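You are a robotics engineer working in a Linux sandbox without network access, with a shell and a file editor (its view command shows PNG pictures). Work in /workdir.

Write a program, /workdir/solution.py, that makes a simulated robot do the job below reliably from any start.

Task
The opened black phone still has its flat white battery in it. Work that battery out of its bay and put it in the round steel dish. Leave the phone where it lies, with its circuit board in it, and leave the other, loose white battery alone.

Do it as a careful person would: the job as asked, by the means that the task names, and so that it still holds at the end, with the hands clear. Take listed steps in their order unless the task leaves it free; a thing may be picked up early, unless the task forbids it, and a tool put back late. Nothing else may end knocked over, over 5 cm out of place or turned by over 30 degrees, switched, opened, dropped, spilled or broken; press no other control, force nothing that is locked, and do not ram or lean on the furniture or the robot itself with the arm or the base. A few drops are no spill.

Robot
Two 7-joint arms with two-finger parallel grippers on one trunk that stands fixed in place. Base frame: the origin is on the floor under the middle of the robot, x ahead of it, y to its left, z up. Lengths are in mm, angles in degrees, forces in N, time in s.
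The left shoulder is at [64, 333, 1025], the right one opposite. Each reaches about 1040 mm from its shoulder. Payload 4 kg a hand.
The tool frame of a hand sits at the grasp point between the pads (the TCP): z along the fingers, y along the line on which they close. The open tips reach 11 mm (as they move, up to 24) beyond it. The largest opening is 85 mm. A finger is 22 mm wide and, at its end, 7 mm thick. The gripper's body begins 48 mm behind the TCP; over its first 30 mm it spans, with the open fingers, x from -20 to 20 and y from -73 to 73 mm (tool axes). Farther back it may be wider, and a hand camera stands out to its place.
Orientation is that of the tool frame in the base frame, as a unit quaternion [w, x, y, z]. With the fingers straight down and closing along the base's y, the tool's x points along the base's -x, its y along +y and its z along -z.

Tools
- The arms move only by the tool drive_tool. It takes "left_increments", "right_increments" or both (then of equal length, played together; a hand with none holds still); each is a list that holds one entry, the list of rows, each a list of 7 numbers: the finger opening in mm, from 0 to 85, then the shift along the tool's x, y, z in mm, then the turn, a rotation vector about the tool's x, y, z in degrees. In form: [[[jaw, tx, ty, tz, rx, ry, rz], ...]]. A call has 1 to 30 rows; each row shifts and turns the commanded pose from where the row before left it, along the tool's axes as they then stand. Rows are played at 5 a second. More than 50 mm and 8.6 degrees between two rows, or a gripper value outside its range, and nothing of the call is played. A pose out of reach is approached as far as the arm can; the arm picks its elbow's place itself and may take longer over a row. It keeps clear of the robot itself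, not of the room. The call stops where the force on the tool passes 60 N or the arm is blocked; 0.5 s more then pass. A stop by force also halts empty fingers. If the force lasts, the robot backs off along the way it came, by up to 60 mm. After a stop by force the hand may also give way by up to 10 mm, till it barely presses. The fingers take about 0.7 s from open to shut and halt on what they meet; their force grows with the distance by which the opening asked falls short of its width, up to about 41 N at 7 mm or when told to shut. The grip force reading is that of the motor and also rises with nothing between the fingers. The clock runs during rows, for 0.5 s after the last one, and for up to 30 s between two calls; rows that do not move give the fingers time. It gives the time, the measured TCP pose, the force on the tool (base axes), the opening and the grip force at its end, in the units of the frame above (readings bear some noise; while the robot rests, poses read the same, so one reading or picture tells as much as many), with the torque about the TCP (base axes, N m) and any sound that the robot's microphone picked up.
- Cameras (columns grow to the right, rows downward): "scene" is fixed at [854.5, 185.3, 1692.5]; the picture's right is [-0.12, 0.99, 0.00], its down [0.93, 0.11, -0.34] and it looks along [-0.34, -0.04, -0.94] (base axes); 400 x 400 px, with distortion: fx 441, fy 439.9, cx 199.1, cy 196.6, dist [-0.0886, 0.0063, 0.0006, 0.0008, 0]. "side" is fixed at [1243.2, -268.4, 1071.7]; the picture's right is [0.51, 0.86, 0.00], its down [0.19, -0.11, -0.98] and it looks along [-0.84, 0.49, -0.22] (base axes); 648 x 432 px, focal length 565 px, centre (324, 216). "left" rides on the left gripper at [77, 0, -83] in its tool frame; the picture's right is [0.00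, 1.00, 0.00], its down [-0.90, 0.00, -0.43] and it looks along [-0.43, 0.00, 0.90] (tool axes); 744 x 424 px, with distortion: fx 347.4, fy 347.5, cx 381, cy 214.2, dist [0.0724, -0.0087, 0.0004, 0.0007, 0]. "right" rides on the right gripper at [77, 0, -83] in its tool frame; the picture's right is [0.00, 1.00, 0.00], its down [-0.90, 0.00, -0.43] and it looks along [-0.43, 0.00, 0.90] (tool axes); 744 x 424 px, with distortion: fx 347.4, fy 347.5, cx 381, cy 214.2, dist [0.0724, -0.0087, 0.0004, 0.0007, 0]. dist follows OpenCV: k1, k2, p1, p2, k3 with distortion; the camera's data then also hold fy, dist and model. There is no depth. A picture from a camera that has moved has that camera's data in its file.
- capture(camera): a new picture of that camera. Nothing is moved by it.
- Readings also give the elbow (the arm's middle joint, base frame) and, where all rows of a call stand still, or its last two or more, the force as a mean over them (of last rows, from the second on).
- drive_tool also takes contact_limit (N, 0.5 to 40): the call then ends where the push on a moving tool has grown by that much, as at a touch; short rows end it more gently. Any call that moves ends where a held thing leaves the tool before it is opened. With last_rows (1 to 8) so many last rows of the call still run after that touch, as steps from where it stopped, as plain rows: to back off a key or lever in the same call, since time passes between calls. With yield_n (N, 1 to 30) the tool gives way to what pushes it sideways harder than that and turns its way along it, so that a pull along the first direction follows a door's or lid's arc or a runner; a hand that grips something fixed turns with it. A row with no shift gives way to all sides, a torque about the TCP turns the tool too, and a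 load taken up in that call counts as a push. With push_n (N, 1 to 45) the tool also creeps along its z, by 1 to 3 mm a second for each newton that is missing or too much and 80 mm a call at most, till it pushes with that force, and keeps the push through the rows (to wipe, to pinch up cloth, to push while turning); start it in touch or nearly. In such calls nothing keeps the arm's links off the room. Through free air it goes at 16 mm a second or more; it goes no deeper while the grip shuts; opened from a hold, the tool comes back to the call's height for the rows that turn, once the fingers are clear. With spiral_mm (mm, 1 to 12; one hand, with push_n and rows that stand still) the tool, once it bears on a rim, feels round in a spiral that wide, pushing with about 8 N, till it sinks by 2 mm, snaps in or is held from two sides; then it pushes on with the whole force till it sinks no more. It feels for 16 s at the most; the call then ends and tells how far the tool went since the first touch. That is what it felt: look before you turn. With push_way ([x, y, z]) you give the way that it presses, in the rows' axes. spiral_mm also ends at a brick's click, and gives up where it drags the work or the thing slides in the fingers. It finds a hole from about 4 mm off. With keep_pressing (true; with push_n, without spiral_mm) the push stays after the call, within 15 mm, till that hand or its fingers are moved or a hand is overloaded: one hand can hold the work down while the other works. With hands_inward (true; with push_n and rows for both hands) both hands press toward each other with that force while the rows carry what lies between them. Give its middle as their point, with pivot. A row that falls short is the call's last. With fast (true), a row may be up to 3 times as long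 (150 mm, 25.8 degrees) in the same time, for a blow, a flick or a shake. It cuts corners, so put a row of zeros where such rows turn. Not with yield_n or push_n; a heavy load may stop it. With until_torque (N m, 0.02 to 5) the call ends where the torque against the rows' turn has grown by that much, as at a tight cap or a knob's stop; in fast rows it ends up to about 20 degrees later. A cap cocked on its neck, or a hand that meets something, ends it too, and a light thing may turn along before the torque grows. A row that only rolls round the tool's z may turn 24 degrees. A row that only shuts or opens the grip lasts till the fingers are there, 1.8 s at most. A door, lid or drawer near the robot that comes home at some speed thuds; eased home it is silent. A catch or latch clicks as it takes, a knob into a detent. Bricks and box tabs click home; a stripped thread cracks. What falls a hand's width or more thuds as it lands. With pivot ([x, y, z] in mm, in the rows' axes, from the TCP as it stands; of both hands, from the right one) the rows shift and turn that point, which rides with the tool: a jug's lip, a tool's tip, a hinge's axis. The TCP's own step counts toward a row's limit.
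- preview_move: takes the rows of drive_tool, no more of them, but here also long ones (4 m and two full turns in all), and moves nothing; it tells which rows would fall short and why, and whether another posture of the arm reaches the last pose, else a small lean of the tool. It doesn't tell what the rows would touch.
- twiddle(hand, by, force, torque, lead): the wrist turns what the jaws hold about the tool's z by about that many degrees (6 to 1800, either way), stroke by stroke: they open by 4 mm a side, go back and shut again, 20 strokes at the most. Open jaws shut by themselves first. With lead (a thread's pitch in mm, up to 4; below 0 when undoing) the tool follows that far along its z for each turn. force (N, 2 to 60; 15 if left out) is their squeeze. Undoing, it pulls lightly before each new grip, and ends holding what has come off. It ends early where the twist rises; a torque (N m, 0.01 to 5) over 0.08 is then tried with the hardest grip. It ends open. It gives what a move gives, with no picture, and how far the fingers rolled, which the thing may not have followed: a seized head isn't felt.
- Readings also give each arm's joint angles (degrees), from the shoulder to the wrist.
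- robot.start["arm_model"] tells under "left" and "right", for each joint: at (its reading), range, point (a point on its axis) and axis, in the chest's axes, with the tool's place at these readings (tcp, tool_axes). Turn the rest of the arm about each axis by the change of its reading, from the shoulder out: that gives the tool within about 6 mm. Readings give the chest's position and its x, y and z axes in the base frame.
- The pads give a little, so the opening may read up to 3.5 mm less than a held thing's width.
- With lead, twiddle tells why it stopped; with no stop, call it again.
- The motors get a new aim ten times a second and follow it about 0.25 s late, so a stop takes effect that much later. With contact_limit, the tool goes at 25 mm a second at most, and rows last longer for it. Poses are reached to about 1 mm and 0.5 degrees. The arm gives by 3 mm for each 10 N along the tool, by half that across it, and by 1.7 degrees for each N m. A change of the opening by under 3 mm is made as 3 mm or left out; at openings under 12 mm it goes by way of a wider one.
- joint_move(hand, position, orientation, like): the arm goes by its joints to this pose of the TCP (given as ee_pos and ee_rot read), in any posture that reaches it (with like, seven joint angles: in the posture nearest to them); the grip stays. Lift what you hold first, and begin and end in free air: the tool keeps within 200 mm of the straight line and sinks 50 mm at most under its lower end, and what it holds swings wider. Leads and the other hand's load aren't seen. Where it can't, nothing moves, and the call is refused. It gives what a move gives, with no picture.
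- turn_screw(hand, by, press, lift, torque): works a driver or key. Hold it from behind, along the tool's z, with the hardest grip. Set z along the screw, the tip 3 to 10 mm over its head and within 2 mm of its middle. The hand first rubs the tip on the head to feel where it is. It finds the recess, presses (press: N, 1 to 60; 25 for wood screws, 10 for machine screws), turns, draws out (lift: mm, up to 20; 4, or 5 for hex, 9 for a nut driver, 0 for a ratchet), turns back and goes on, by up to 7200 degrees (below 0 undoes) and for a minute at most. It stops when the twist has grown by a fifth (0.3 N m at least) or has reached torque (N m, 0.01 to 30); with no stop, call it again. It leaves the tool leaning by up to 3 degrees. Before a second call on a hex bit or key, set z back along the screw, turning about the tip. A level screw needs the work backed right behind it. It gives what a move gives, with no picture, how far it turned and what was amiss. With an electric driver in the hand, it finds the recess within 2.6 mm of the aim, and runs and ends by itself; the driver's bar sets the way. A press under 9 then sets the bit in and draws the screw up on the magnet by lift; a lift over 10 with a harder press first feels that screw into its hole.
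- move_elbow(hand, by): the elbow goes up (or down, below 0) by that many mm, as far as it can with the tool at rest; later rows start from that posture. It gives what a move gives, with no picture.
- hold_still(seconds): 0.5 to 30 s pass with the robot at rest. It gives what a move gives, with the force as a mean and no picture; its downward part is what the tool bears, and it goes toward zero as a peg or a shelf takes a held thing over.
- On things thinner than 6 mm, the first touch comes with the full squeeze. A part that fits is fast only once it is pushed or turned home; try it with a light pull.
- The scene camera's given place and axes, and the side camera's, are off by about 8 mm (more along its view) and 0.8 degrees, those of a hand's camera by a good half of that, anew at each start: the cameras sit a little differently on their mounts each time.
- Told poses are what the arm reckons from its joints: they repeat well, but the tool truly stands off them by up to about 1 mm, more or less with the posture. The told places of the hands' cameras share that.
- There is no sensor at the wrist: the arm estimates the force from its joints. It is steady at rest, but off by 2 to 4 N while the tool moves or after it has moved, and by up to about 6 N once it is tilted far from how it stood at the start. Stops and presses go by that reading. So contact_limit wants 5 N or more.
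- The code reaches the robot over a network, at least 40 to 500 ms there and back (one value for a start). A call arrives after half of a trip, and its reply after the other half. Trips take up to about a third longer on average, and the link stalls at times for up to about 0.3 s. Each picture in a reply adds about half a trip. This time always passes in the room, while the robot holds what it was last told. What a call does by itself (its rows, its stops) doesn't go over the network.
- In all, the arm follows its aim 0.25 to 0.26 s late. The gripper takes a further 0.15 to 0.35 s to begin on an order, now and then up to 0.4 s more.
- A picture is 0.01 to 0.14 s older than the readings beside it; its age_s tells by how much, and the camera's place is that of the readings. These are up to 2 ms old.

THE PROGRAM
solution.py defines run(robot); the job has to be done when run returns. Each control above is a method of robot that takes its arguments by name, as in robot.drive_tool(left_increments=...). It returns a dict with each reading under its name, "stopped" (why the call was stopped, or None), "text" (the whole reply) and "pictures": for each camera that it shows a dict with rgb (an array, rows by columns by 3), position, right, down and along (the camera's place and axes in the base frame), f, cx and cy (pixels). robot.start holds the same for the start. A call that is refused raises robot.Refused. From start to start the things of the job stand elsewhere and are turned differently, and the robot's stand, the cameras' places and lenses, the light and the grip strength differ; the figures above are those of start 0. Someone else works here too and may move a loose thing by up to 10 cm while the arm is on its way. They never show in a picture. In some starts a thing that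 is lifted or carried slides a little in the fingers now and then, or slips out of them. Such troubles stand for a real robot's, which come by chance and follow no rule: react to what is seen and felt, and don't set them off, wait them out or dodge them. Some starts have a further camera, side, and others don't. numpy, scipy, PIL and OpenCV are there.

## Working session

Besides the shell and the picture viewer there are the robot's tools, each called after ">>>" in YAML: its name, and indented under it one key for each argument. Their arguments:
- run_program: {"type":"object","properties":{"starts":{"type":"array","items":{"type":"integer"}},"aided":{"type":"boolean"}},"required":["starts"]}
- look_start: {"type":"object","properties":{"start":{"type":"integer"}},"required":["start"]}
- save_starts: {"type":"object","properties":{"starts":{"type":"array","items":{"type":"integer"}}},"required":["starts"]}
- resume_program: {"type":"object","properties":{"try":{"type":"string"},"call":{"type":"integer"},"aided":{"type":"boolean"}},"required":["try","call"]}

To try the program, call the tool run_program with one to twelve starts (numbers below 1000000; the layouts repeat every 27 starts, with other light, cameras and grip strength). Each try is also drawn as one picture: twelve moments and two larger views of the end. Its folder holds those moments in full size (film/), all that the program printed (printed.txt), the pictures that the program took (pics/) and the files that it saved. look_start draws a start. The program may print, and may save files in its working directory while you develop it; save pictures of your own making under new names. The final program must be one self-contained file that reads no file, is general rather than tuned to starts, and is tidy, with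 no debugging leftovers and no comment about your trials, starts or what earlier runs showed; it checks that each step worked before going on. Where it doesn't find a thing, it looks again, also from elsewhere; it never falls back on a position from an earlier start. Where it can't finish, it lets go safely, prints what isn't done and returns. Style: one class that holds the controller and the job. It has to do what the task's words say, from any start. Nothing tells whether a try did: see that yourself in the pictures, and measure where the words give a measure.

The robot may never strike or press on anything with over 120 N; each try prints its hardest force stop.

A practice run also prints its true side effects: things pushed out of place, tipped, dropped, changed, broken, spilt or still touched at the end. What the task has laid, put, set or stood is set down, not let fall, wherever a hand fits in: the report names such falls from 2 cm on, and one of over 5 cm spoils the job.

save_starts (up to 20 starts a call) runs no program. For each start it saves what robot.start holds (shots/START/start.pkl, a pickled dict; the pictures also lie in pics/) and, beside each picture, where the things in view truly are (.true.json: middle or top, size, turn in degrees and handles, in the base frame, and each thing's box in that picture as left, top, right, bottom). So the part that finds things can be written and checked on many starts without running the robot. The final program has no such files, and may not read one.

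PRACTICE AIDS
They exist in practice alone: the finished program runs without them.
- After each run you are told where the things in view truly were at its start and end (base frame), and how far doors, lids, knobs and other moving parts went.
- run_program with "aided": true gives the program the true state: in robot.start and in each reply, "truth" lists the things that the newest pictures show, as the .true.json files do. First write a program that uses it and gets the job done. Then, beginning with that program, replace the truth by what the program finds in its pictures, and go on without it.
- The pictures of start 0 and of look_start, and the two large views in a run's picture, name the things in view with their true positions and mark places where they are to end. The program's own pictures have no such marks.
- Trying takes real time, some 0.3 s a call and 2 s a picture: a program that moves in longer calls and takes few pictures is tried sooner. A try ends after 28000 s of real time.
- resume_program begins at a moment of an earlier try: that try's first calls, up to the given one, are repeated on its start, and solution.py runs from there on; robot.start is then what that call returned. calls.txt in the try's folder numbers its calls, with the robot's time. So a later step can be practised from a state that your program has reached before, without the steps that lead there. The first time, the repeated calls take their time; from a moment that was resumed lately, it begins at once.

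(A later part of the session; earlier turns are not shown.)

View /workdir/view/scenes0.png

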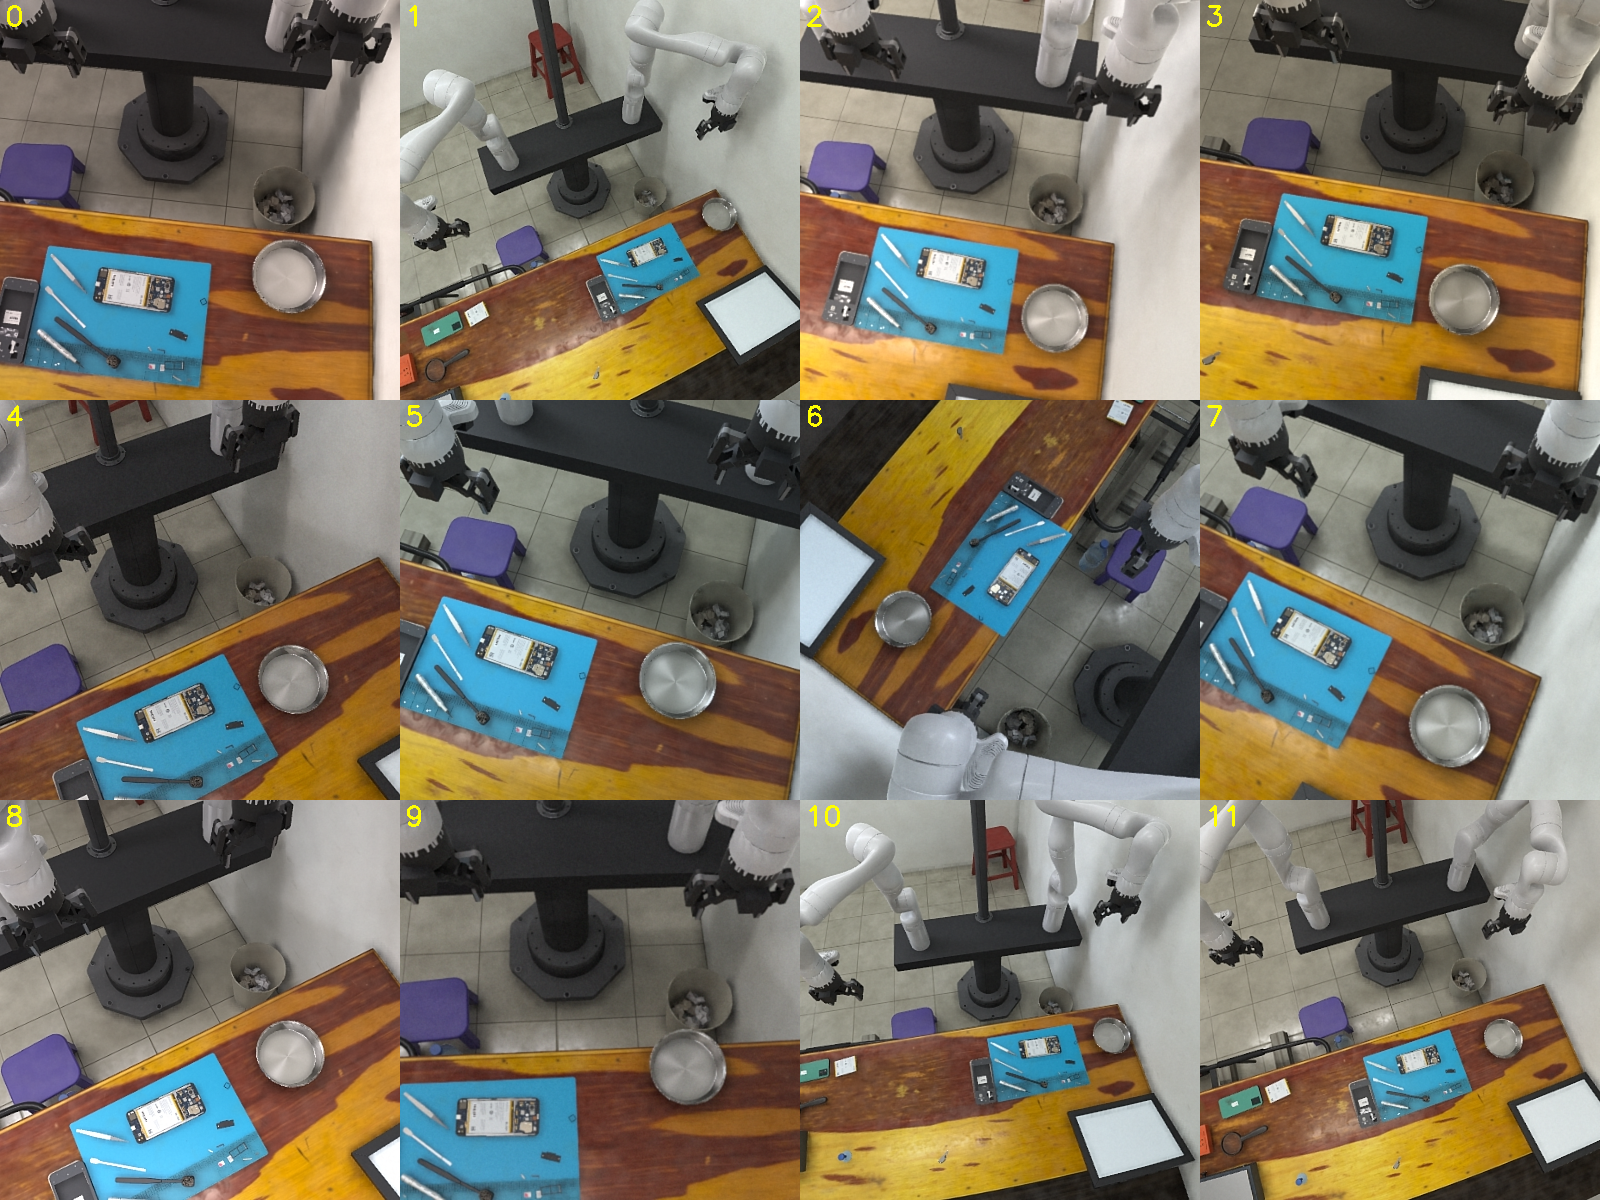

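View /workdir/view/scenes1.png

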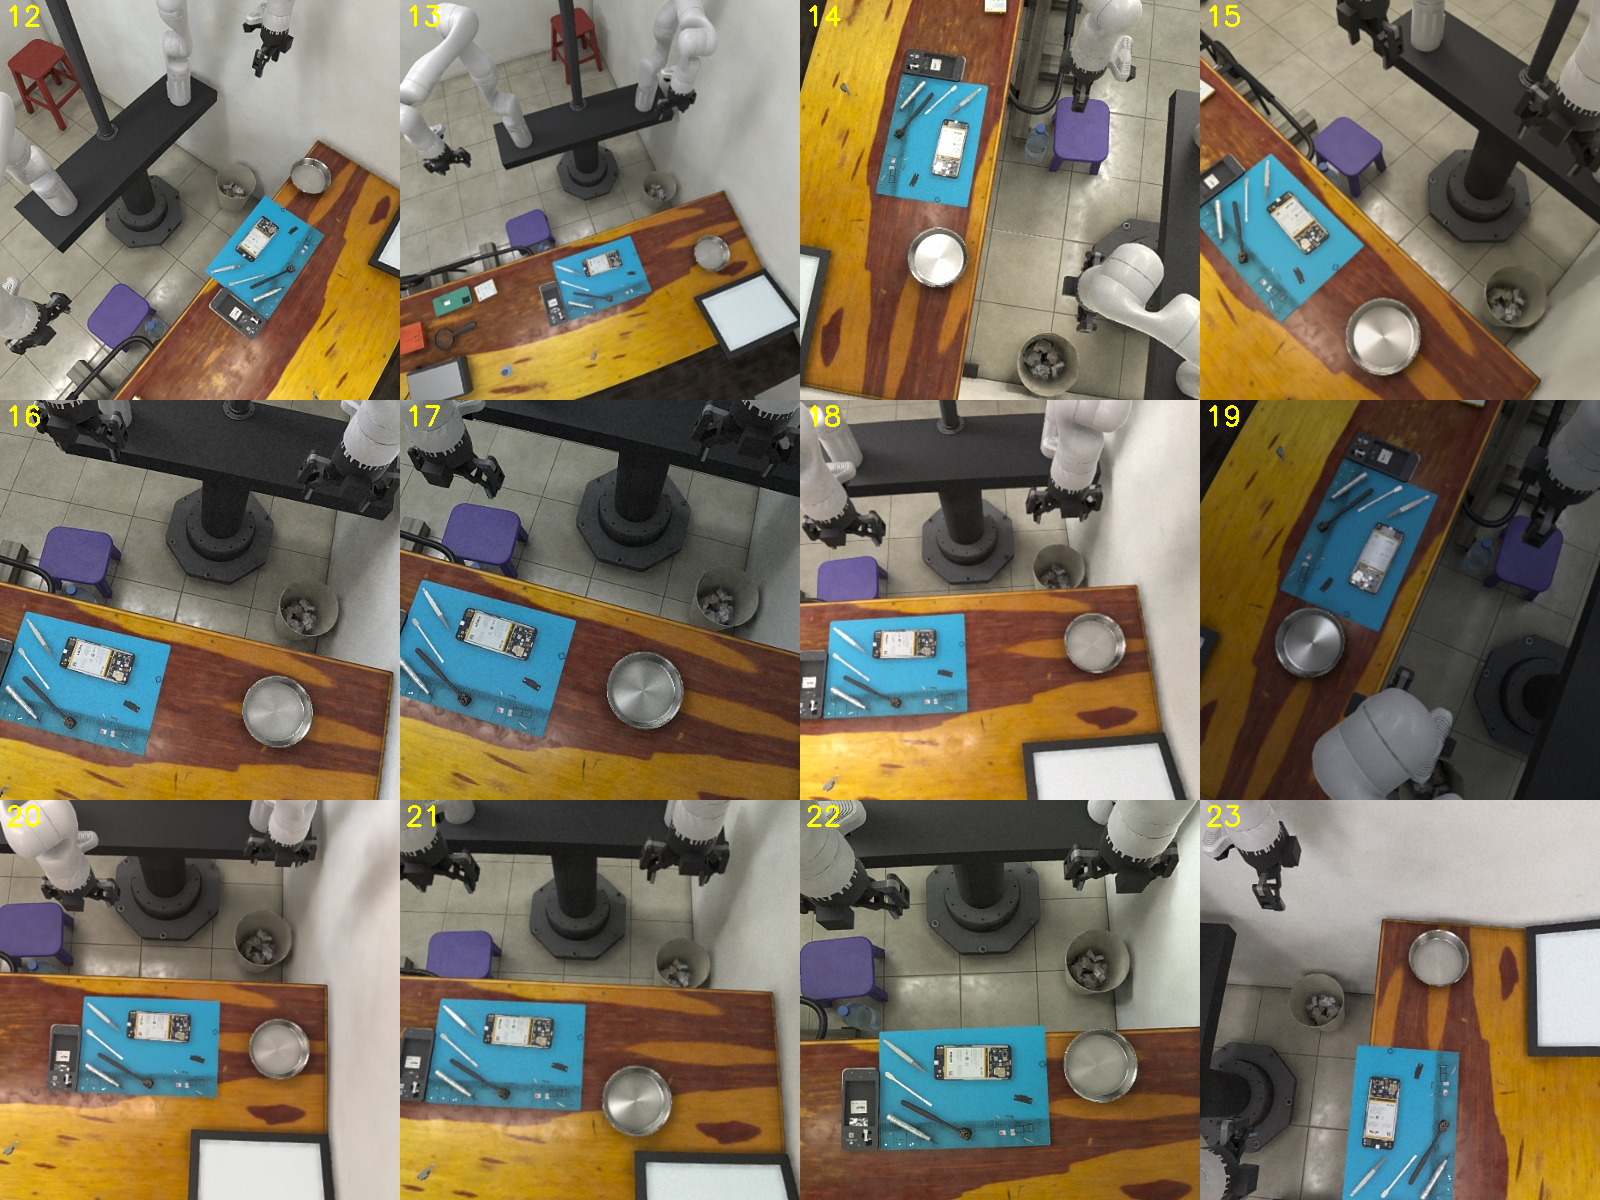

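```bash
cd /workdir; cat > dev/m2.py <<'E'
import pickle,json,glob,numpy as np,cv2
seen={}
for s in range(27):
    th={}
    for f in glob.glob(f'shots/{s}/pics/*.true.json'):
        for t in json.load(open(f))['things']: th[t['name']]=t
    b=np.array(th['phone battery']['centre']);b[2]=0
    for k,t in th.items():
        t=dict(t);t.pop('box');t['centre']=(np.array(t['centre'])-b).tolist()
        seen.setdefault(k,[]).append((s,t))
for k,v in seen.items():
    print(k,len(v));print('   ',v[0]);print('   ',v[-1])
E
python3 dev/m2.py
cat > solution.py <<'E'
import numpy as np
from scipy.spatial.transform import Rotation as R
def rot(q): return R.from_quat([q[1],q[2],q[3],q[0]])
DOWN=R.from_matrix(np.diag([-1.,1,-1]))
class C:
    def __init__(s,robot):
        s.r=robot; s.last=robot.start
    def move(s,hand,p,Rt,jaw=85,**kw):
        p0=np.array(s.last[hand+'_ee_pos']);R0=rot(s.last[hand+'_ee_rot'])
        rv=(R0.inv()*Rt).as_rotvec(degrees=True)
        n=int(max(1,np.ceil(np.linalg.norm(p-p0)/40),np.ceil(np.linalg.norm(rv)/8)))
        rows=[];Rc=R0
        for i in range(n):
            rows.append([jaw,*Rc.inv().apply((p-p0)/n).tolist(),*(rv/n).tolist()]);Rc=Rc*R.from_rotvec(rv/n,degrees=True)
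        s.last=s.r.drive_tool(**{hand+'_increments':[rows]},**kw)
        print(s.last['text'], list(s.last['pictures']))
def run(robot):
    c=C(robot)
    print(robot.start['truth'])
    b=[t for t in robot.start['truth'] if t['name']=='phone battery'][0]
    B=np.array(b['centre'])
    cam=np.array([77,0,-83.])
    # camera straight down
    Rt=R.from_euler('y',25.5,degrees=True)*DOWN
    for h in (250,160,125):
        c.move('right',B+[0,0,h]-Rt.apply(cam),Rt)
        robot.capture(camera='right')
    for dy in (-45,45):
        c.move('right',B+[0,dy,125]-Rt.apply(cam),Rt)
    c.move('right',B+[0,0,40],DOWN)
    c.move('right',B+[0,0,40],R.from_euler('z',80,degrees=True)*DOWN)
    c.move('right',B+[0,-40,30],R.from_euler('z',80,degrees=True)*DOWN)
    c.move('right',B+[0,0,40],DOWN)
    c.move('right',B+[0,40,40],R.from_euler('z',-80,degrees=True)*DOWN)
E
```

```text
Traceback (most recent call last):
  File "/workdir/dev/m2.py", line 9, in <module>
    t=dict(t);t.pop('box');t['centre']=(np.array(t['centre'])-b).tolist()
              ~~~~~^^^^^^^
KeyError: 'box'
```

>>> run_program:
  starts: [0]
  aided: true

```text
start 0: the program ran to its end; ended at 15 s after 13 calls; force stops 0; side effects: none; picture: runs/003_start0/film.png
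truly, at the start (base frame, mm): phone battery middle [755.0, 34.0, 767.0], turned -92.0 degrees; steel parts dish middle [697.0, 360.0, 781.0], turned -168.0 degrees; sprung arm of the tweezers middle [738.0, -97.0, 767.0], turned to 4.2 degrees (shut 4.0, open 0.0); steel tweezers middle [740.0, -95.0, 763.0], turned 52.0 degrees
truly, at the end (base frame, mm): phone battery middle [755.0, 34.0, 767.0], turned -92.0 degrees; steel parts dish middle [697.0, 360.0, 781.0], turned -168.0 degrees; sprung arm of the tweezers middle [738.0, -97.0, 767.0], turned to 4.2 degrees (shut 4.0, open 0.0); opened phone middle [755.0, 47.0, 765.0], turned -92.0 degrees; steel tweezers middle [740.0, -95.0, 763.0], turned 52.0 degrees; main board middle [757.0, 102.0, 766.0], turned -92.0 degrees; repair mat middle [807.0, 25.0, 762.0], turned -90.0 degrees; pry tool middle [808.0, -90.0, 763.0], turned -126.0 degrees; cleaning brush middle [870.0, -33.0, 772.0], turned -118.0 degrees; screwdriver swivel cap middle [866.0, -125.0, 770.0], turned to -0.0 degrees (shut 0.0, open 360.0); camera gasket middle [764.0, 193.0, 763.0], turned -58.0 degrees; precision screwdriver middle [896.0, -73.0, 770.0], turned -120.0 degrees; power key middle [869.0, 96.0, 763.0], turned -142.0 degrees; speaker cover middle [835.0, 150.0, 763.0], turned -104.0 degrees; fingerprint sensor middle [871.0, 119.0, 763.0], turned -94.0 degrees; back cover middle [843.0, -195.0, 761.0], turned -180.0 degrees
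truly, parts that move: sprung arm of the tweezers turns from 4 (shut) to 0 (open) degrees: 4.2 at the start, 4.2 to 4.2 on the way, 4.2 at the end; screwdriver swivel cap turns from 0 (shut) to 360 (open) degrees: -0 at the start, -0 to -0 on the way, -0 at the end
7.2, -8.7, 88.6, -166.8]
left_elbow: [113.9, 275.9, 1438.9]
right_ee_pos: [638.0, -29.5, 951.3]
right_ee_rot: [-0.085, -0.063, 0.994, 0.008]
right_contact_force: [0.3, 1.2, -0.8]
right_torque: [-0.28, 0.01, 0.1]
right_finger_gap: 85.2
right_grip_force: 0.0
right_joint angles: [25.4, 72.4, -65.1, 1.1, 59.6, 115.7, 158.9]
right_elbow: [425.0, -167.1, 1158.0]
right hand out of reach, approached as far as the arm can: row 2 (row 2: joint 4, 6 at its end (1 is at the shoulder); short by 20.0 mm and 7.0 degrees)
right joints allow a turn about the tool's z of: [330.0, -10.0]
chest position: [0.0, 0.1, 1024.9]
chest axes: [[1.0, 0.0, 0.0], [0.0, 1.0, 0.0], [0.0, 0.0, 1.0]] []
time: 14.3
left_ee_pos: [422.3, 341.6, 1121.0]
left_ee_rot: [0.001, 0.0, 1.0, 0.0]
left_contact_force: [0.0, 0.0, -1.0]
left_torque: [0.13, -0.02, -0.04]
left_finger_gap: 85.2
left_grip_force: 0.0
left_joint angles: [51.4, 9.6, 64.7, 87.2, -8.7, 88.6, -166.8]
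left_elbow: [113.9, 275.9, 1438.9]
right_ee_pos: [647.9, -24.1, 935.9]
right_ee_rot: [-0.072, -0.056, 0.996, 0.006]
right_contact_force: [1.3, 0.6, 0.5]
right_torque: [-0.18, 0.03, 0.04]
right_finger_gap: 85.2
right_grip_force: 0.2
right_joint angles: [25.7, 73.5, -64.4, 1.1, 59.8, 113.3, 158.2]
right_elbow: [426.2, -164.0, 1149.9]
right hand out of reach, approached as far as the arm can: row 1 (row 1: joint 4 at its end (1 is at the shoulder); short by 21.0 mm and 1.0 degrees)
right joints allow a turn about the tool's z of: [330.0, -20.0]
chest position: [0.0, 0.1, 1024.9]
chest axes: [[1.0, 0.0, 0.0], [0.0, 1.0, 0.0], [0.0, 0.0, 1.0]] []
time: 15.4
left_ee_pos: [422.3, 341.6, 1121.0]
left_ee_rot: [0.001, 0.0, 1.0, 0.0]
left_contact_force: [-0.1, 0.0, -0.9]
left_torque: [0.13, -0.04, -0.06]
left_finger_gap: 85.2
left_grip_force: 0.0
left_joint angles: [51.4, 9.6, 64.7, 87.2, -8.7, 88.6, -166.8]
left_elbow: [113.9, 275.9, 1438.9]
right_ee_pos: [655.9, -15.9, 924.2]
right_ee_rot: [-0.062, 0.01, 0.998, 0.007]
right_contact_force: [-0.5, 1.2, -0.3]
right_torque: [-0.15, -0.19, 0.11]
right_finger_gap: 85.2
right_grip_force: 0.1
right_joint angles: [26.0, 74.4, -63.9, 1.1, 59.4, 111.0, 150.4]
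right_elbow: [426.9, -161.1, 1143.1]
right hand out of reach, approached as far as the arm can: row 2 (row 2: joint 4 at its end (1 is at the shoulder); short by 19.0 mm and 8.0 degrees)
right joints allow a turn about the tool's z of: [320.0, -20.0]
chest position: [0.0, 0.1, 1024.9]
chest axes: [[1.0, 0.0, 0.0], [0.0, 1.0, 0.0], [0.0, 0.0, 1.0]] []
```

```bash
cd /workdir; sed -i "s/t.pop('box')/t.pop('box',0)/" dev/m2.py; python3 dev/m2.py; ls -R runs/003_start0; cat runs/003_start0/calls.txt | cut -c1-300; head -c 3000 runs/003_start0/printed.txt
```

```text
phone battery 27
    (0, {'name': 'phone battery', 'centre': [0.0, 0.0, 767.0], 'size': [89.0, 63.0, 5.0], 'yaw': -92.0, 'tilt': 0, 'foot_top_z': [764.0, 769.0]})
    (26, {'name': 'phone battery', 'centre': [0.0, 0.0, 767.0], 'size': [89.0, 63.0, 5.0], 'yaw': -92.0, 'tilt': 0, 'foot_top_z': [764.0, 769.0]})
steel parts dish 27
    (0, {'name': 'steel parts dish', 'centre': [-58.0, 326.0, 781.0], 'size': [150.0, 146.0, 42.0], 'yaw': -168.0, 'tilt': 0, 'foot_top_z': [760.0, 802.0]})
    (26, {'name': 'steel parts dish', 'centre': [25.0, 356.0, 781.0], 'size': [150.0, 146.0, 42.0], 'yaw': -83.0, 'tilt': 0, 'foot_top_z': [760.0, 802.0]})
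sprung arm of the tweezers 20
    (0, {'name': 'sprung arm of the tweezers', 'centre': [-17.0, -131.0, 767.0], 'handles': [[741.0, -94.0, 768.0]], 'moves': 'turns', 'axis': [0.79, -0.62, 0.0], 'pivot': [709.0, -134.0, 764.0], 'now': 4.2, 'shut_open': [4.0, 0.0]})
    (26, {'name': 'sprung arm of the tweezers', 'centre': [-17.0, -131.0, 767.0], 'handles': [[709.0, -57.0, 768.0]], 'moves': 'turns', 'axis': [0.79, -0.62, 0.0], 'pivot': [677.0, -97.0, 764.0], 'now': 4.2, 'shut_open': [4.0, 0.0]})
steel tweezers 20
    (0, {'name': 'steel tweezers', 'centre': [-15.0, -129.0, 763.0], 'size': [120.0, 10.0, 2.0], 'yaw': 52.0, 'tilt': 0, 'foot_top_z': [762.0, 764.0]})
    (26, {'name': 'steel tweezers', 'centre': [-15.0, -129.0, 763.0], 'size': [120.0, 10.0, 2.0], 'yaw': 52.0, 'tilt': 0, 'foot_top_z': [762.0, 764.0]})
swollen battery 3
    (1, {'name': 'swollen battery', 'centre': [-48.0, -708.0, 764.0], 'size': [89.0, 63.0, 8.0], 'yaw': -82.0, 'tilt': 0, 'foot_top_z': [760.0, 768.0]})
    (12, {'name': 'swollen battery', 'centre': [37.0, -633.0, 764.0], 'size': [89.0, 63.0, 8.0], 'yaw': -82.0, 'tilt': 0, 'foot_top_z': [760.0, 768.0]})
camera gasket 12
    (3, {'name': 'camera gasket', 'centre': [9.0, 159.0, 763.0], 'size': [12.0, 12.0, 2.0], 'yaw': -58.0, 'tilt': 0, 'foot_top_z': [762.0, 763.0]})
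    (26, {'name': 'camera gasket', 'centre': [9.0, 159.0, 763.0], 'size': [12.0, 12.0, 2.0], 'yaw': -58.0, 'tilt': 0, 'foot_top_z': [762.0, 763.0]})
main board 16
    (3, {'name': 'main board', 'centre': [2.0, 68.0, 766.0], 'size': [43.0, 62.0, 4.0], 'yaw': -92.0, 'tilt': 0, 'foot_top_z': [764.0, 768.0]})
    (26, {'name': 'main board', 'centre': [2.0, 68.0, 766.0], 'size': [43.0, 62.0, 4.0], 'yaw': -92.0, 'tilt': 0, 'foot_top_z': [764.0, 768.0]})
opened phone 17
    (3, {'name': 'opened phone', 'centre': [0.0, 13.0, 765.0], 'size': [163.0, 74.0, 7.0], 'yaw': -92.0, 'tilt': 0, 'foot_top_z': [762.0, 769.0]})
    (26, {'name': 'opened phone', 'centre': [0.0, 13.0, 765.0], 'size': [163.0, 74.0, 7.0], 'yaw': -92.0, 'tilt': 0, 'foot_top_z': [762.0, 769.0]})
speaker cover 7
    (3, {'name': 'speaker cover', 'centre': [80.0, 116.0, 763.0], 'size': [38.0, 15.0, 2.0], 'yaw': -104.0, 'tilt': 0, 'foot_top_z': [762.0, 764.0]})
    (19, {'name': 'speaker cover', 'centre': [80.0, 116.0, 763.0], 'size': [38.0, 15.0, 2.0], 'yaw': -104.0, 'tilt': 0, 'foot_top_z': [762.0, 764.0]})
pry tool 12
    (4, {'name': 'pry tool', 'centre': [53.0, -124.0, 763.0], 'size': [120.0, 10.0, 3.0], 'yaw': -126.0, 'tilt': 0, 'foot_top_z': [762.0, 765.0]})
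    (26, {'name': 'pry tool', 'centre': [53.0, -124.0, 763.0], 'size': [120.0, 10.0, 3.0], 'yaw': -126.0, 'tilt': 0, 'foot_top_z': [762.0, 765.0]})
repair mat 11
    (4, {'name': 'repair mat', 'centre': [52.0, -9.0, 762.0], 'size': [355.0, 248.0, 4.0], 'yaw': -90.0, 'tilt': 0, 'foot_top_z': [760.0, 764.0]})
    (26, {'name': 'repair mat', 'centre': [52.0, -9.0, 762.0], 'size': [355.0, 248.0, 4.0], 'yaw': -90.0, 'tilt': 0, 'foot_top_z': [760.0, 764.0]})
screwdriver swivel cap 6
    (5, {'name': 'screwdriver swivel cap', 'centre': [111.0, -159.0, 770.0], 'moves': 'turns', 'axis': [-0.49, -0.87, 0.01], 'pivot': [785.0, -267.0, 770.0], 'now': -0.0, 'shut_open': [0.0, 360.0]})
    (23, {'name': 'screwdriver swivel cap', 'centre': [111.0, -159.0, 770.0], 'moves': 'turns', 'axis': [-0.49, -0.87, 0.01], 'pivot': [750.0, -173.0, 770.0], 'now': -0.0, 'shut_open': [0.0, 360.0]})
cleaning brush 6
    (5, {'name': 'cleaning brush', 'centre': [115.0, -67.0, 772.0], 'size': [164.0, 22.0, 15.0], 'yaw': -118.0, 'tilt': 0, 'foot_top_z': [764.0, 779.0]})
    (23, {'name': 'cleaning brush', 'centre': [115.0, -67.0, 772.0], 'size': [164.0, 22.0, 15.0], 'yaw': -118.0, 'tilt': 0, 'foot_top_z': [764.0, 779.0]})
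back cover 7
    (5, {'name': 'back cover', 'centre': [88.0, -230.0, 761.0], 'size': [166.0, 77.0, 1.0], 'yaw': -180.0, 'tilt': 0, 'foot_top_z': [760.0, 761.0]})
    (26, {'name': 'back cover', 'centre': [88.0, -229.0, 761.0], 'size': [166.0, 77.0, 1.0], 'yaw': -180.0, 'tilt': 0, 'foot_top_z': [760.0, 761.0]})
inner frame 6
    (5, {'name': 'inner frame', 'centre': [92.0, -227.0, 766.0], 'size': [168.0, 78.0, 8.0], 'yaw': 179.0, 'tilt': 1, 'foot_top_z': [761.0, 770.0]})
    (23, {'name': 'inner frame', 'centre': [92.0, -226.0, 766.0], 'size': [168.0, 78.0, 8.0], 'yaw': 179.0, 'tilt': 1, 'foot_top_z': [761.0, 770.0]})
precision screwdriver 5
    (5, {'name': 'precision screwdriver', 'centre': [141.0, -106.0, 770.0], 'size': [103.0, 12.0, 12.0], 'yaw': -120.0, 'tilt': 0, 'foot_top_z': [763.0, 777.0]})
    (21, {'name': 'precision screwdriver', 'centre': [141.0, -107.0, 770.0], 'size': [103.0, 12.0, 12.0], 'yaw': -120.0, 'tilt': 0, 'foot_top_z': [763.0, 777.0]})
sim tray 2
    (6, {'name': 'sim tray', 'centre': [140.0, 115.0, 765.0], 'size': [38.0, 17.0, 2.0], 'yaw': -85.0, 'tilt': 0, 'foot_top_z': [764.0, 767.0]})
    (19, {'name': 'sim tray', 'centre': [140.0, 115.0, 765.0], 'size': [38.0, 17.0, 2.0], 'yaw': -85.0, 'tilt': 0, 'foot_top_z': [764.0, 767.0]})
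fingerprint sensor 3
    (7, {'name': 'fingerprint sensor', 'centre': [116.0, 85.0, 763.0], 'size': [16.0, 6.0, 2.0], 'yaw': -94.0, 'tilt': 0, 'foot_top_z': [762.0, 764.0]})
    (18, {'name': 'fingerprint sensor', 'centre': [116.0, 85.0, 763.0], 'size': [16.0, 6.0, 2.0], 'yaw': -94.0, 'tilt': 0, 'foot_top_z': [762.0, 764.0]})
glued back cover 2
    (10, {'name': 'glued back cover', 'centre': [-48.0, -902.0, 768.0], 'size': [163.0, 74.0, 2.0], 'yaw': -86.0, 'tilt': 0, 'foot_top_z': [767.0, 769.0]})
    (12, {'name': 'glued back cover', 'centre': [37.0, -784.0, 768.0], 'size': [163.0, 74.0, 2.0], 'yaw': -86.0, 'tilt': 0, 'foot_top_z': [767.0, 769.0]})
customer phone 2
    (10, {'name': 'customer phone', 'centre': [-48.0, -902.0, 764.0], 'size': [165.0, 76.0, 7.0], 'yaw': -86.0, 'tilt': 0, 'foot_top_z': [760.0, 767.0]})
    (12, {'name': 'customer phone', 'centre': [37.0, -784.0, 764.0], 'size': [165.0, 76.0, 7.0], 'yaw': -86.0, 'tilt': 0, 'foot_top_z': [760.0, 767.0]})
runs/003_start0:
calls.txt
film
film.png
pics
printed.txt
solution.py

runs/003_start0/film:
00_0s.png
01_0s.png
02_5s.png
03_5s.png
04_5s.png
05_5s.png
06_13s.png
07_13s.png
08_13s.png
09_13s.png
10_15s.png
11_15s.png

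runs/003_start0/pics:
000_left.json
000_left.png
000_right.json
000_right.png
000_scene.json
000_scene.png
000_side.json
000_side.png
002_right.json
002_right.png
004_right.json
004_right.png
006_right.json
006_right.png
1 2.5 s drive_tool
2 2.5 s capture
3 3.3 s drive_tool
4 3.4 s capture
5 4.2 s drive_tool
6 4.3 s capture
7 5.1 s drive_tool
8 5.9 s drive_tool
9 9.3 s drive_tool
10 10.1 s drive_tool
11 13.2 s drive_tool
12 14.3 s drive_tool
13 15.4 s drive_tool
[{'name': 'phone battery', 'centre': [755.0, 34.0, 767.0], 'size': [89.0, 63.0, 5.0], 'yaw': -92.0, 'tilt': 0, 'foot_top_z': [764.0, 769.0]}, {'name': 'steel parts dish', 'centre': [697.0, 360.0, 781.0], 'size': [150.0, 146.0, 42.0], 'yaw': -168.0, 'tilt': 0, 'foot_top_z': [760.0, 802.0]}, {'name': 'sprung arm of the tweezers', 'centre': [738.0, -97.0, 767.0], 'handles': [[741.0, -94.0, 768.0]], 'moves': 'turns', 'axis': [0.79, -0.62, 0.0], 'pivot': [709.0, -134.0, 764.0], 'now': 4.2, 'shut_open': [4.0, 0.0]}, {'name': 'steel tweezers', 'centre': [740.0, -95.0, 763.0], 'size': [120.0, 10.0, 2.0], 'yaw': 52.0, 'tilt': 0, 'foot_top_z': [762.0, 764.0]}]
time: 2.5
left_ee_pos: [422.3, 341.6, 1121.0]
left_ee_rot: [0.001, 0.0, 1.0, 0.0]
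left_contact_force: [0.0, 0.0, -0.9]
left_torque: [0.13, -0.02, -0.06]
left_finger_gap: 85.2
left_grip_force: 0.1
left_joint angles: [51.3, 9.6, 64.7, 87.2, -8.7, 88.6, -166.8]
left_elbow: [113.9, 275.9, 1438.9]
right_ee_pos: [610.7, -39.7, 996.5]
right_ee_rot: [-0.106, 0.001, 0.994, 0.003]
right_contact_force: [-1.2, 0.2, -0.7]
right_torque: [-0.09, -0.27, 0.02]
right_finger_gap: 85.2
right_grip_force: 0.2
right_joint angles: [24.6, 65.1, -7.4, 7.2, 0.8, 118.5, 151.8]
right_elbow: [408.9, -176.0, 1202.8]
right hand out of reach, approached as far as the arm can: row 6 (row 6: joint 6 at its end (1 is at the shoulder); short by 27.0 mm and 2.0 degrees)
right joints allow a turn about the tool's z of: [330.0, -20.0]
chest position: [0.0, 0.1, 1024.9]
chest axes: [[1.0, 0.0, 0.0], [0.0, 1.0, 0.0], [0.0, 0.0, 1.0]] []
time: 3.3
left_ee_pos: [422.3, 341.6, 1121.0]
left_ee_rot: [0.001, 0.0, 1.0, 0.0]
left_contact_force: [-0.1, 0.0, -0.9]
left_torque: [0.12, -0.03, -0.05]
left_finger_gap: 85.2
left_grip_force: 0.1
left_joint angles: [51.4, 9.6, 64.7, 87.2, -8.7, 88.6, -166.8]
left_elbow: [113.9, 275.9, 1438.9]
right_ee_pos: [612.0, -38.2, 993.1]
right_ee_rot: [-0.106, 0.001, 0.994, 0.003]
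right_contact_force: [-0.5, 0.0, -0.8]
right_torque: [-0.03, -0.15, 0.13]
right_finger_gap: 85.2
right_grip_force: 0.1
right_joint angles: [24.7, 65.7, -7.4, 6.6, 0.8, 118.5, 151.8]
right_elbow: [410.0, -175.1, 1198.8]
right hand out of reach, approached as far as the arm can: row 1 (row 1: joint 6 at its end (1 is at the shoulder); short by 33.0 mm and 2.0 degrees)
right joints allow a turn about the tool's z of: [330.0, -20.0]
chest position: [0.0, 0.1, 1024.9]
chest axes: [[1.0, 0.0, 0.0], [0.0, 1.0, 0.0], [0.0, 0.0, 1.0]] []
time: 4.2
left_ee_pos: [422.3, 341.6, 1121.0]
left_ee_rot: [0.001, 0.0, 1.0, 0.0]
left_contact_force: [-0.1, 0.0, -1.0]
left_torque: [0.12, -0.02, -0.05]
left_finger_gap: 85.2
left_grip_force: 0.0
left_joint angles: [51.4, 9.6, 64.7, 87.2, -8.7, 88.6, -166.8]
left_elbow: [113.9, 275.9, 1438.9]
right_ee_pos: [614.8, -37.9, 988.4]
right_ee_rot: [-0.105, 0.001, 0.994, 0.003]
right_contact_force: [0.1, 0.8, -1.0]
right_torque: [-0.13, -0.16, 0.07]
right_finger_gap: 85.2
right_grip_force: 0.1
right_joint angles: [24.7, 66
```

View /workdir/runs/003_start0/film.png

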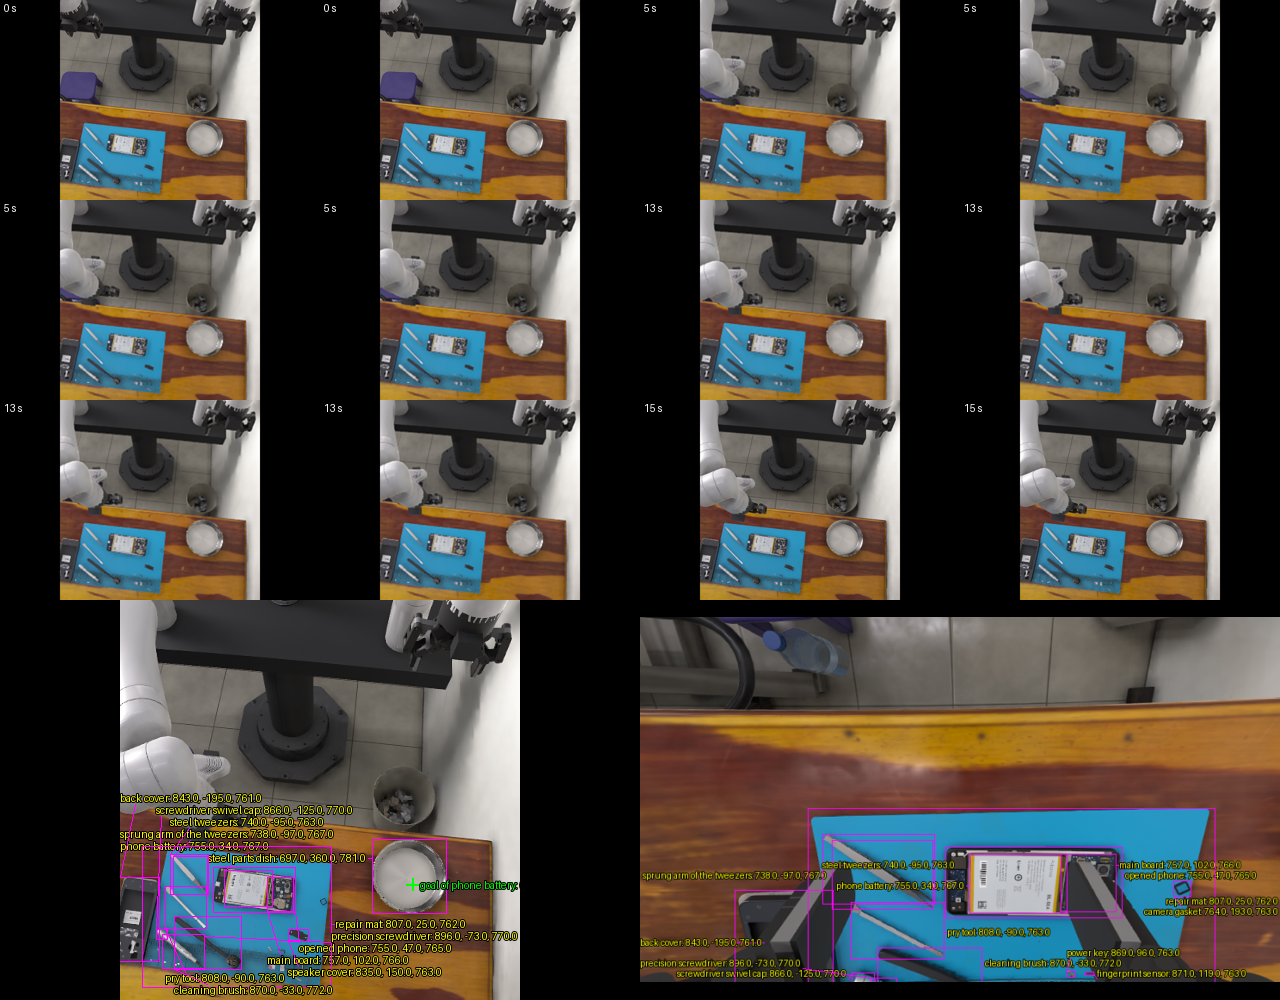

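```bash
cd /workdir; cat > dev/reach.py <<'E'
import pickle,json,glob,numpy as np
for s in range(27):
    d=pickle.load(open(f'shots/{s}/start.pkl','rb'))
    th={}
    for f in glob.glob(f'shots/{s}/pics/*.true.json'):
        for t in json.load(open(f))['things']: th[t['name']]=t
    b=np.array(th['phone battery']['centre']);D=np.array(th['steel parts dish']['centre'])
    out=[]
    for sh in ([60,330,1025],[60,-330,1025]):
        for P,z in ((b,780),(D,780)):
            r=np.hypot(*(P[:2]-sh[:2]))
            # min outward tilt
            for t in range(-40,90):
                w=np.hypot(r-309.5*np.sin(np.radians(t)),z+309.5*np.cos(np.radians(t))-1025)
                if w<730: break
            out.append((int(r),t))
    print(s,b,D,'Lb,Ld,Rb,Rd',out)
E
python3 dev/reach.py
cat > solution.py <<'E'
import numpy as np
from scipy.spatial.transform import Rotation as R
def rot(q): return R.from_quat([q[1],q[2],q[3],q[0]])
DOWN=R.from_matrix(np.diag([-1.,1,-1]))
class C:
    def __init__(s,robot):
        s.r=robot; s.last=robot.start
    def move(s,hand,p,Rt,jaw=85,**kw):
        p0=np.array(s.last[hand+'_ee_pos']);R0=rot(s.last[hand+'_ee_rot'])
        rv=(R0.inv()*Rt).as_rotvec(degrees=True)
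        n=int(max(1,np.ceil(np.linalg.norm(p-p0)/40),np.ceil(np.linalg.norm(rv)/8)))
        rows=[];Rc=R0
        for i in range(n):
            rows.append([jaw,*Rc.inv().apply((p-p0)/n).tolist(),*(rv/n).tolist()]);Rc=Rc*R.from_rotvec(rv/n,degrees=True)
        s.last=s.r.drive_tool(**{hand+'_increments':[rows]},**kw)
        print([l for l in s.last['text'].split('\n') if l.startswith(hand)])
def run(robot):
    c=C(robot)
    b=[t for t in robot.start['truth'] if t['name']=='phone battery'][0]
    B=np.array(b['centre'])
    cam=np.array([77,0,-83.])
    Rt=DOWN
    c.move('right',B+[0,0,100],Rt)
    robot.capture(camera='right')
    for d in ([0,0,30],[30,-50,22],[30,50,22]):
        c.move('right',B+d,Rt)
        robot.capture(camera='right')
    Rt=R.from_euler('y',20,degrees=True)*DOWN
    c.move('right',B+[20,0,25],Rt)
    robot.capture(camera='right')
    Rt=R.from_euler('z',80,degrees=True)*DOWN
    for d in ([0,0,40],[0,-45,25],[0,50,25]):
        c.move('right',B+d,Rt)
        robot.capture(camera='right')
    c.move('right',B+[0,0,40],DOWN)
    Rt=R.from_euler('y',-45,degrees=True)*DOWN
    c.move('right',B+[-10,0,25],Rt)
    robot.capture(camera='right')
    robot.capture(camera='side')
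    c.move('right',B+[-10,0,25],Rt,jaw=0)
    robot.hold_still(seconds=1)
    robot.capture(camera='right')
    robot.capture(camera='side')
E
```

```text
0 [755.  34. 767.] [697. 360. 781.] Lb,Ld,Rb,Rd [(755, 6), (637, -17), (784, 11), (939, 43)]
1 [723.  59. 767.] [710. 423. 781.] Lb,Ld,Rb,Rd [(716, -2), (656, -13), (768, 8), (994, 62)]
2 [673. 146. 767.] [749. 417. 781.] Lb,Ld,Rb,Rd [(640, -16), (694, -6), (776, 10), (1016, 89)]
3 [673. -47. 767.] [777. 224. 781.] Lb,Ld,Rb,Rd [(719, -1), (724, 0), (675, -9), (906, 35)]
4 [ 723. -154.  767.] [776. 115. 781.] Lb,Ld,Rb,Rd [(820, 18), (747, 4), (685, -7), (843, 22)]
5 [ 673. -110.  767.] [642. 233. 781.] Lb,Ld,Rb,Rd [(754, 6), (590, -26), (651, -14), (809, 16)]
6 [654. -16. 767.] [827. 264. 781.] Lb,Ld,Rb,Rd [(687, -7), (769, 8), (671, -10), (970, 52)]
7 [723.  19. 767.] [766. 362. 781.] Lb,Ld,Rb,Rd [(732, 1), (706, -3), (749, 5), (988, 59)]
8 [ 723. -167.  767.] [737. 144. 781.] Lb,Ld,Rb,Rd [(828, 19), (702, -4), (682, -8), (826, 19)]
9 [ 723. -132.  767.] [646. 257. 781.] Lb,Ld,Rb,Rd [(808, 15), (590, -26), (691, -6), (829, 20)]
10 [673. 102. 767.] [687. 401. 781.] Lb,Ld,Rb,Rd [(654, -13), (631, -18), (749, 5), (963, 50)]
11 [ 773. -123.  767.] [801. 221. 781.] Lb,Ld,Rb,Rd [(844, 23), (748, 5), (742, 3), (923, 39)]
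12 [688. -16. 767.] [706. 305. 781.] Lb,Ld,Rb,Rd [(717, -1), (646, -15), (702, -4), (905, 35)]
13 [ 773. -166.  767.] [890. 294. 781.] Lb,Ld,Rb,Rd [(868, 27), (830, 20), (731, 1), (1038, 89)]
14 [ 773. -183.  767.] [748. 130. 781.] Lb,Ld,Rb,Rd [(878, 29), (716, -1), (727, 1), (827, 19)]
15 [ 723. -141.  767.] [761. 204. 781.] Lb,Ld,Rb,Rd [(813, 16), (712, -2), (689, -7), (881, 30)]
16 [ 723. -184.  767.] [742. 242. 781.] Lb,Ld,Rb,Rd [(838, 21), (687, -7), (678, -9), (890, 32)]
17 [ 723. -198.  767.] [757. 141. 781.] Lb,Ld,Rb,Rd [(847, 23), (722, 0), (676, -9), (841, 22)]
18 [ 673. -139.  767.] [704. 350. 781.] Lb,Ld,Rb,Rd [(771, 9), (644, -15), (642, -16), (936, 42)]
19 [ 673. -110.  767.] [724. 139. 781.] Lb,Ld,Rb,Rd [(754, 6), (690, -6), (651, -14), (812, 16)]
20 [673.  48. 767.] [721. 367. 781.] Lb,Ld,Rb,Rd [(674, -9), (662, -12), (720, -1), (960, 49)]
21 [723. -86. 767.] [872. 205. 781.] Lb,Ld,Rb,Rd [(782, 11), (821, 18), (706, -3), (972, 53)]
22 [652. -16. 767.] [667. 258. 781.] Lb,Ld,Rb,Rd [(685, -7), (611, -22), (670, -10), (845, 23)]
23 [638. -16. 767.] [749. 381. 781.] Lb,Ld,Rb,Rd [(673, -10), (690, -6), (657, -13), (990, 59)]
24 [723.  32. 767.] [755. 391. 781.] Lb,Ld,Rb,Rd [(726, 0), (697, -5), (755, 6), (1001, 65)]
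25 [ 673. -183.  767.] [941.  60. 781.] Lb,Ld,Rb,Rd [(799, 14), (921, 39), (630, -18), (963, 50)]
26 [723.  71. 767.] [748. 427. 781.] Lb,Ld,Rb,Rd [(711, -2), (694, -6), (774, 9), (1022, 89)]
```

>>> run_program:
  starts: [25]
  aided: true

```text
start 25: the program ran to its end; ended at 20 s after 24 calls; force stops 0; side effects: battery is still touched; picture: runs/004_start25/film.png
truly, at the start (base frame, mm): phone battery middle [673.0, -183.0, 767.0], turned -92.0 degrees; steel parts dish middle [941.0, 60.0, 781.0], turned 92.0 degrees; camera gasket middle [682.0, -24.0, 763.0], turned -58.0 degrees; sprung arm of the tweezers middle [656.0, -314.0, 767.0], turned to 4.2 degrees (shut 4.0, open 0.0); steel tweezers middle [657.0, -312.0, 763.0], turned 52.0 degrees
truly, at the end (base frame, mm): phone battery middle [674.0, -182.0, 766.0], turned -92.0 degrees; steel parts dish middle [941.0, 60.0, 781.0], turned 92.0 degrees; opened phone middle [673.0, -170.0, 765.0], turned -92.0 degrees; repair mat middle [725.0, -192.0, 762.0], turned -90.0 degrees; board screw middle [672.0, -112.0, 764.0], turned -92.0 degrees; main board middle [675.0, -114.0, 766.0], turned -92.0 degrees; sprung arm of the tweezers middle [656.0, -314.0, 767.0], turned to 4.2 degrees (shut 4.0, open 0.0); steel tweezers middle [657.0, -312.0, 763.0], turned 52.0 degrees; power key middle [787.0, -121.0, 763.0], turned -142.0 degrees; pry tool middle [726.0, -307.0, 763.0], turned -126.0 degrees; cleaning brush middle [788.0, -250.0, 772.0], turned -118.0 degrees; speaker cover middle [753.0, -67.0, 763.0], turned -104.0 degrees; fingerprint sensor middle [789.0, -98.0, 763.0], turned -94.0 degrees; camera gasket middle [682.0, -24.0, 763.0], turned -58.0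 degrees; sim card middle [820.0, -112.0, 762.0], turned -88.0 degrees; precision screwdriver middle [814.0, -290.0, 770.0], turned -120.0 degrees
truly, parts that move: sprung arm of the tweezers turns from 4 (shut) to 0 (open) degrees: 4.2 at the start, 4.2 to 4.2 on the way, 4.2 at the end; screwdriver swivel cap turns from 0 (shut) to 360 (open) degrees: -0 at the start, -0 to -0 on the way, -0 at the end
w: [480.1, -337.8, 1048.0]', 'right hand out of reach, approached as far as the arm can: row 5 (row 5: joint 7 at its end (1 is at the shoulder); short by 2.0 mm and 6.0 degrees)', "right joints allow a turn about the tool's z of: [350.0, 0.0]"]
['right_ee_pos: [685.2, -178.2, 797.4]', 'right_ee_rot: [-0.085, -0.267, 0.96, 0.0]', 'right_contact_force: [1.1, 2.1, 1.1]', 'right_torque: [-0.37, 0.15, 0.1]', 'right_finger_gap: 85.2', 'right_grip_force: 0.0', 'right_joint angles: [0.5, 87.6, -101.9, 34.4, 95.2, 107.9, 175.8]', 'right_elbow: [479.9, -338.9, 1049.0]', 'right hand out of reach, approached as far as the arm can: row 1 (row 1: joint 7 at its end (1 is at the shoulder); short by 6.0 mm and 6.0 degrees)', "right joints allow a turn about the tool's z of: [350.0, 0.0]"]
['right_ee_pos: [684.1, -178.3, 796.2]', 'right_ee_rot: [-0.081, -0.272, 0.959, -0.002]', 'right_contact_force: [1.7, 1.7, 1.2]', 'right_torque: [-0.29, 0.24, 0.11]', 'right_finger_gap: 85.2', 'right_grip_force: 0.0', 'right_joint angles: [-0.1, 87.8, -101.9, 36.3, 95.2, 107.6, 175.1]', 'right_elbow: [479.9, -343.9, 1047.1]', 'right hand out of reach, approached as far as the arm can: row 1 (row 1: joint 7 at its end (1 is at the shoulder); short by 6.0 mm and 6.0 degrees)', "right joints allow a turn about the tool's z of: [350.0, 0.0]"]
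['right_ee_pos: [672.3, -182.1, 807.2]', 'right_ee_rot: [0.0, 0.0, 1.0, 0.003]', 'right_contact_force: [1.1, 1.0, -1.8]', 'right_torque: [-0.16, 0.14, -0.05]', 'right_finger_gap: 85.2', 'right_grip_force: 0.0', 'right_joint angles: [-10.1, 87.5, -101.4, 59.3, 93.4, 100.9, 130.9]', 'right_elbow: [471.0, -416.0, 1050.0]', "right joints allow a turn about the tool's z of: [300.0, -40.0]"]
['right_ee_pos: [662.6, -183.4, 792.1]', 'right_ee_rot: [0.382, 0.001, 0.924, 0.0]', 'right_contact_force: [2.2, 1.7, 0.7]', 'right_torque: [-0.37, 0.2, -0.15]', 'right_finger_gap: 85.2', 'right_grip_force: 0.0', 'right_joint angles: [-22.0, 93.3, -88.3, 112.2, 138.6, 90.0, 89.5]', 'right_elbow: [446.1, -498.2, 1007.1]', "right joints allow a turn about the tool's z of: [300.0, -190.0]"]
['right_ee_pos: [663.6, -183.9, 793.6]', 'right_ee_rot: [0.384, 0.0, 0.923, 0.0]', 'right_contact_force: [1.5, 0.8, 3.2]', 'right_torque: [-0.49, 0.08, -0.21]', 'right_finger_gap: 0.0', 'right_grip_force: 25.3', 'right_joint angles: [-21.9, 93.1, -88.2, 112.2, 138.7, 89.9, 89.4]', 'right_elbow: [446.1, -497.8, 1008.0]', "right joints allow a turn about the tool's z of: [300.0, -190.0]"]
```

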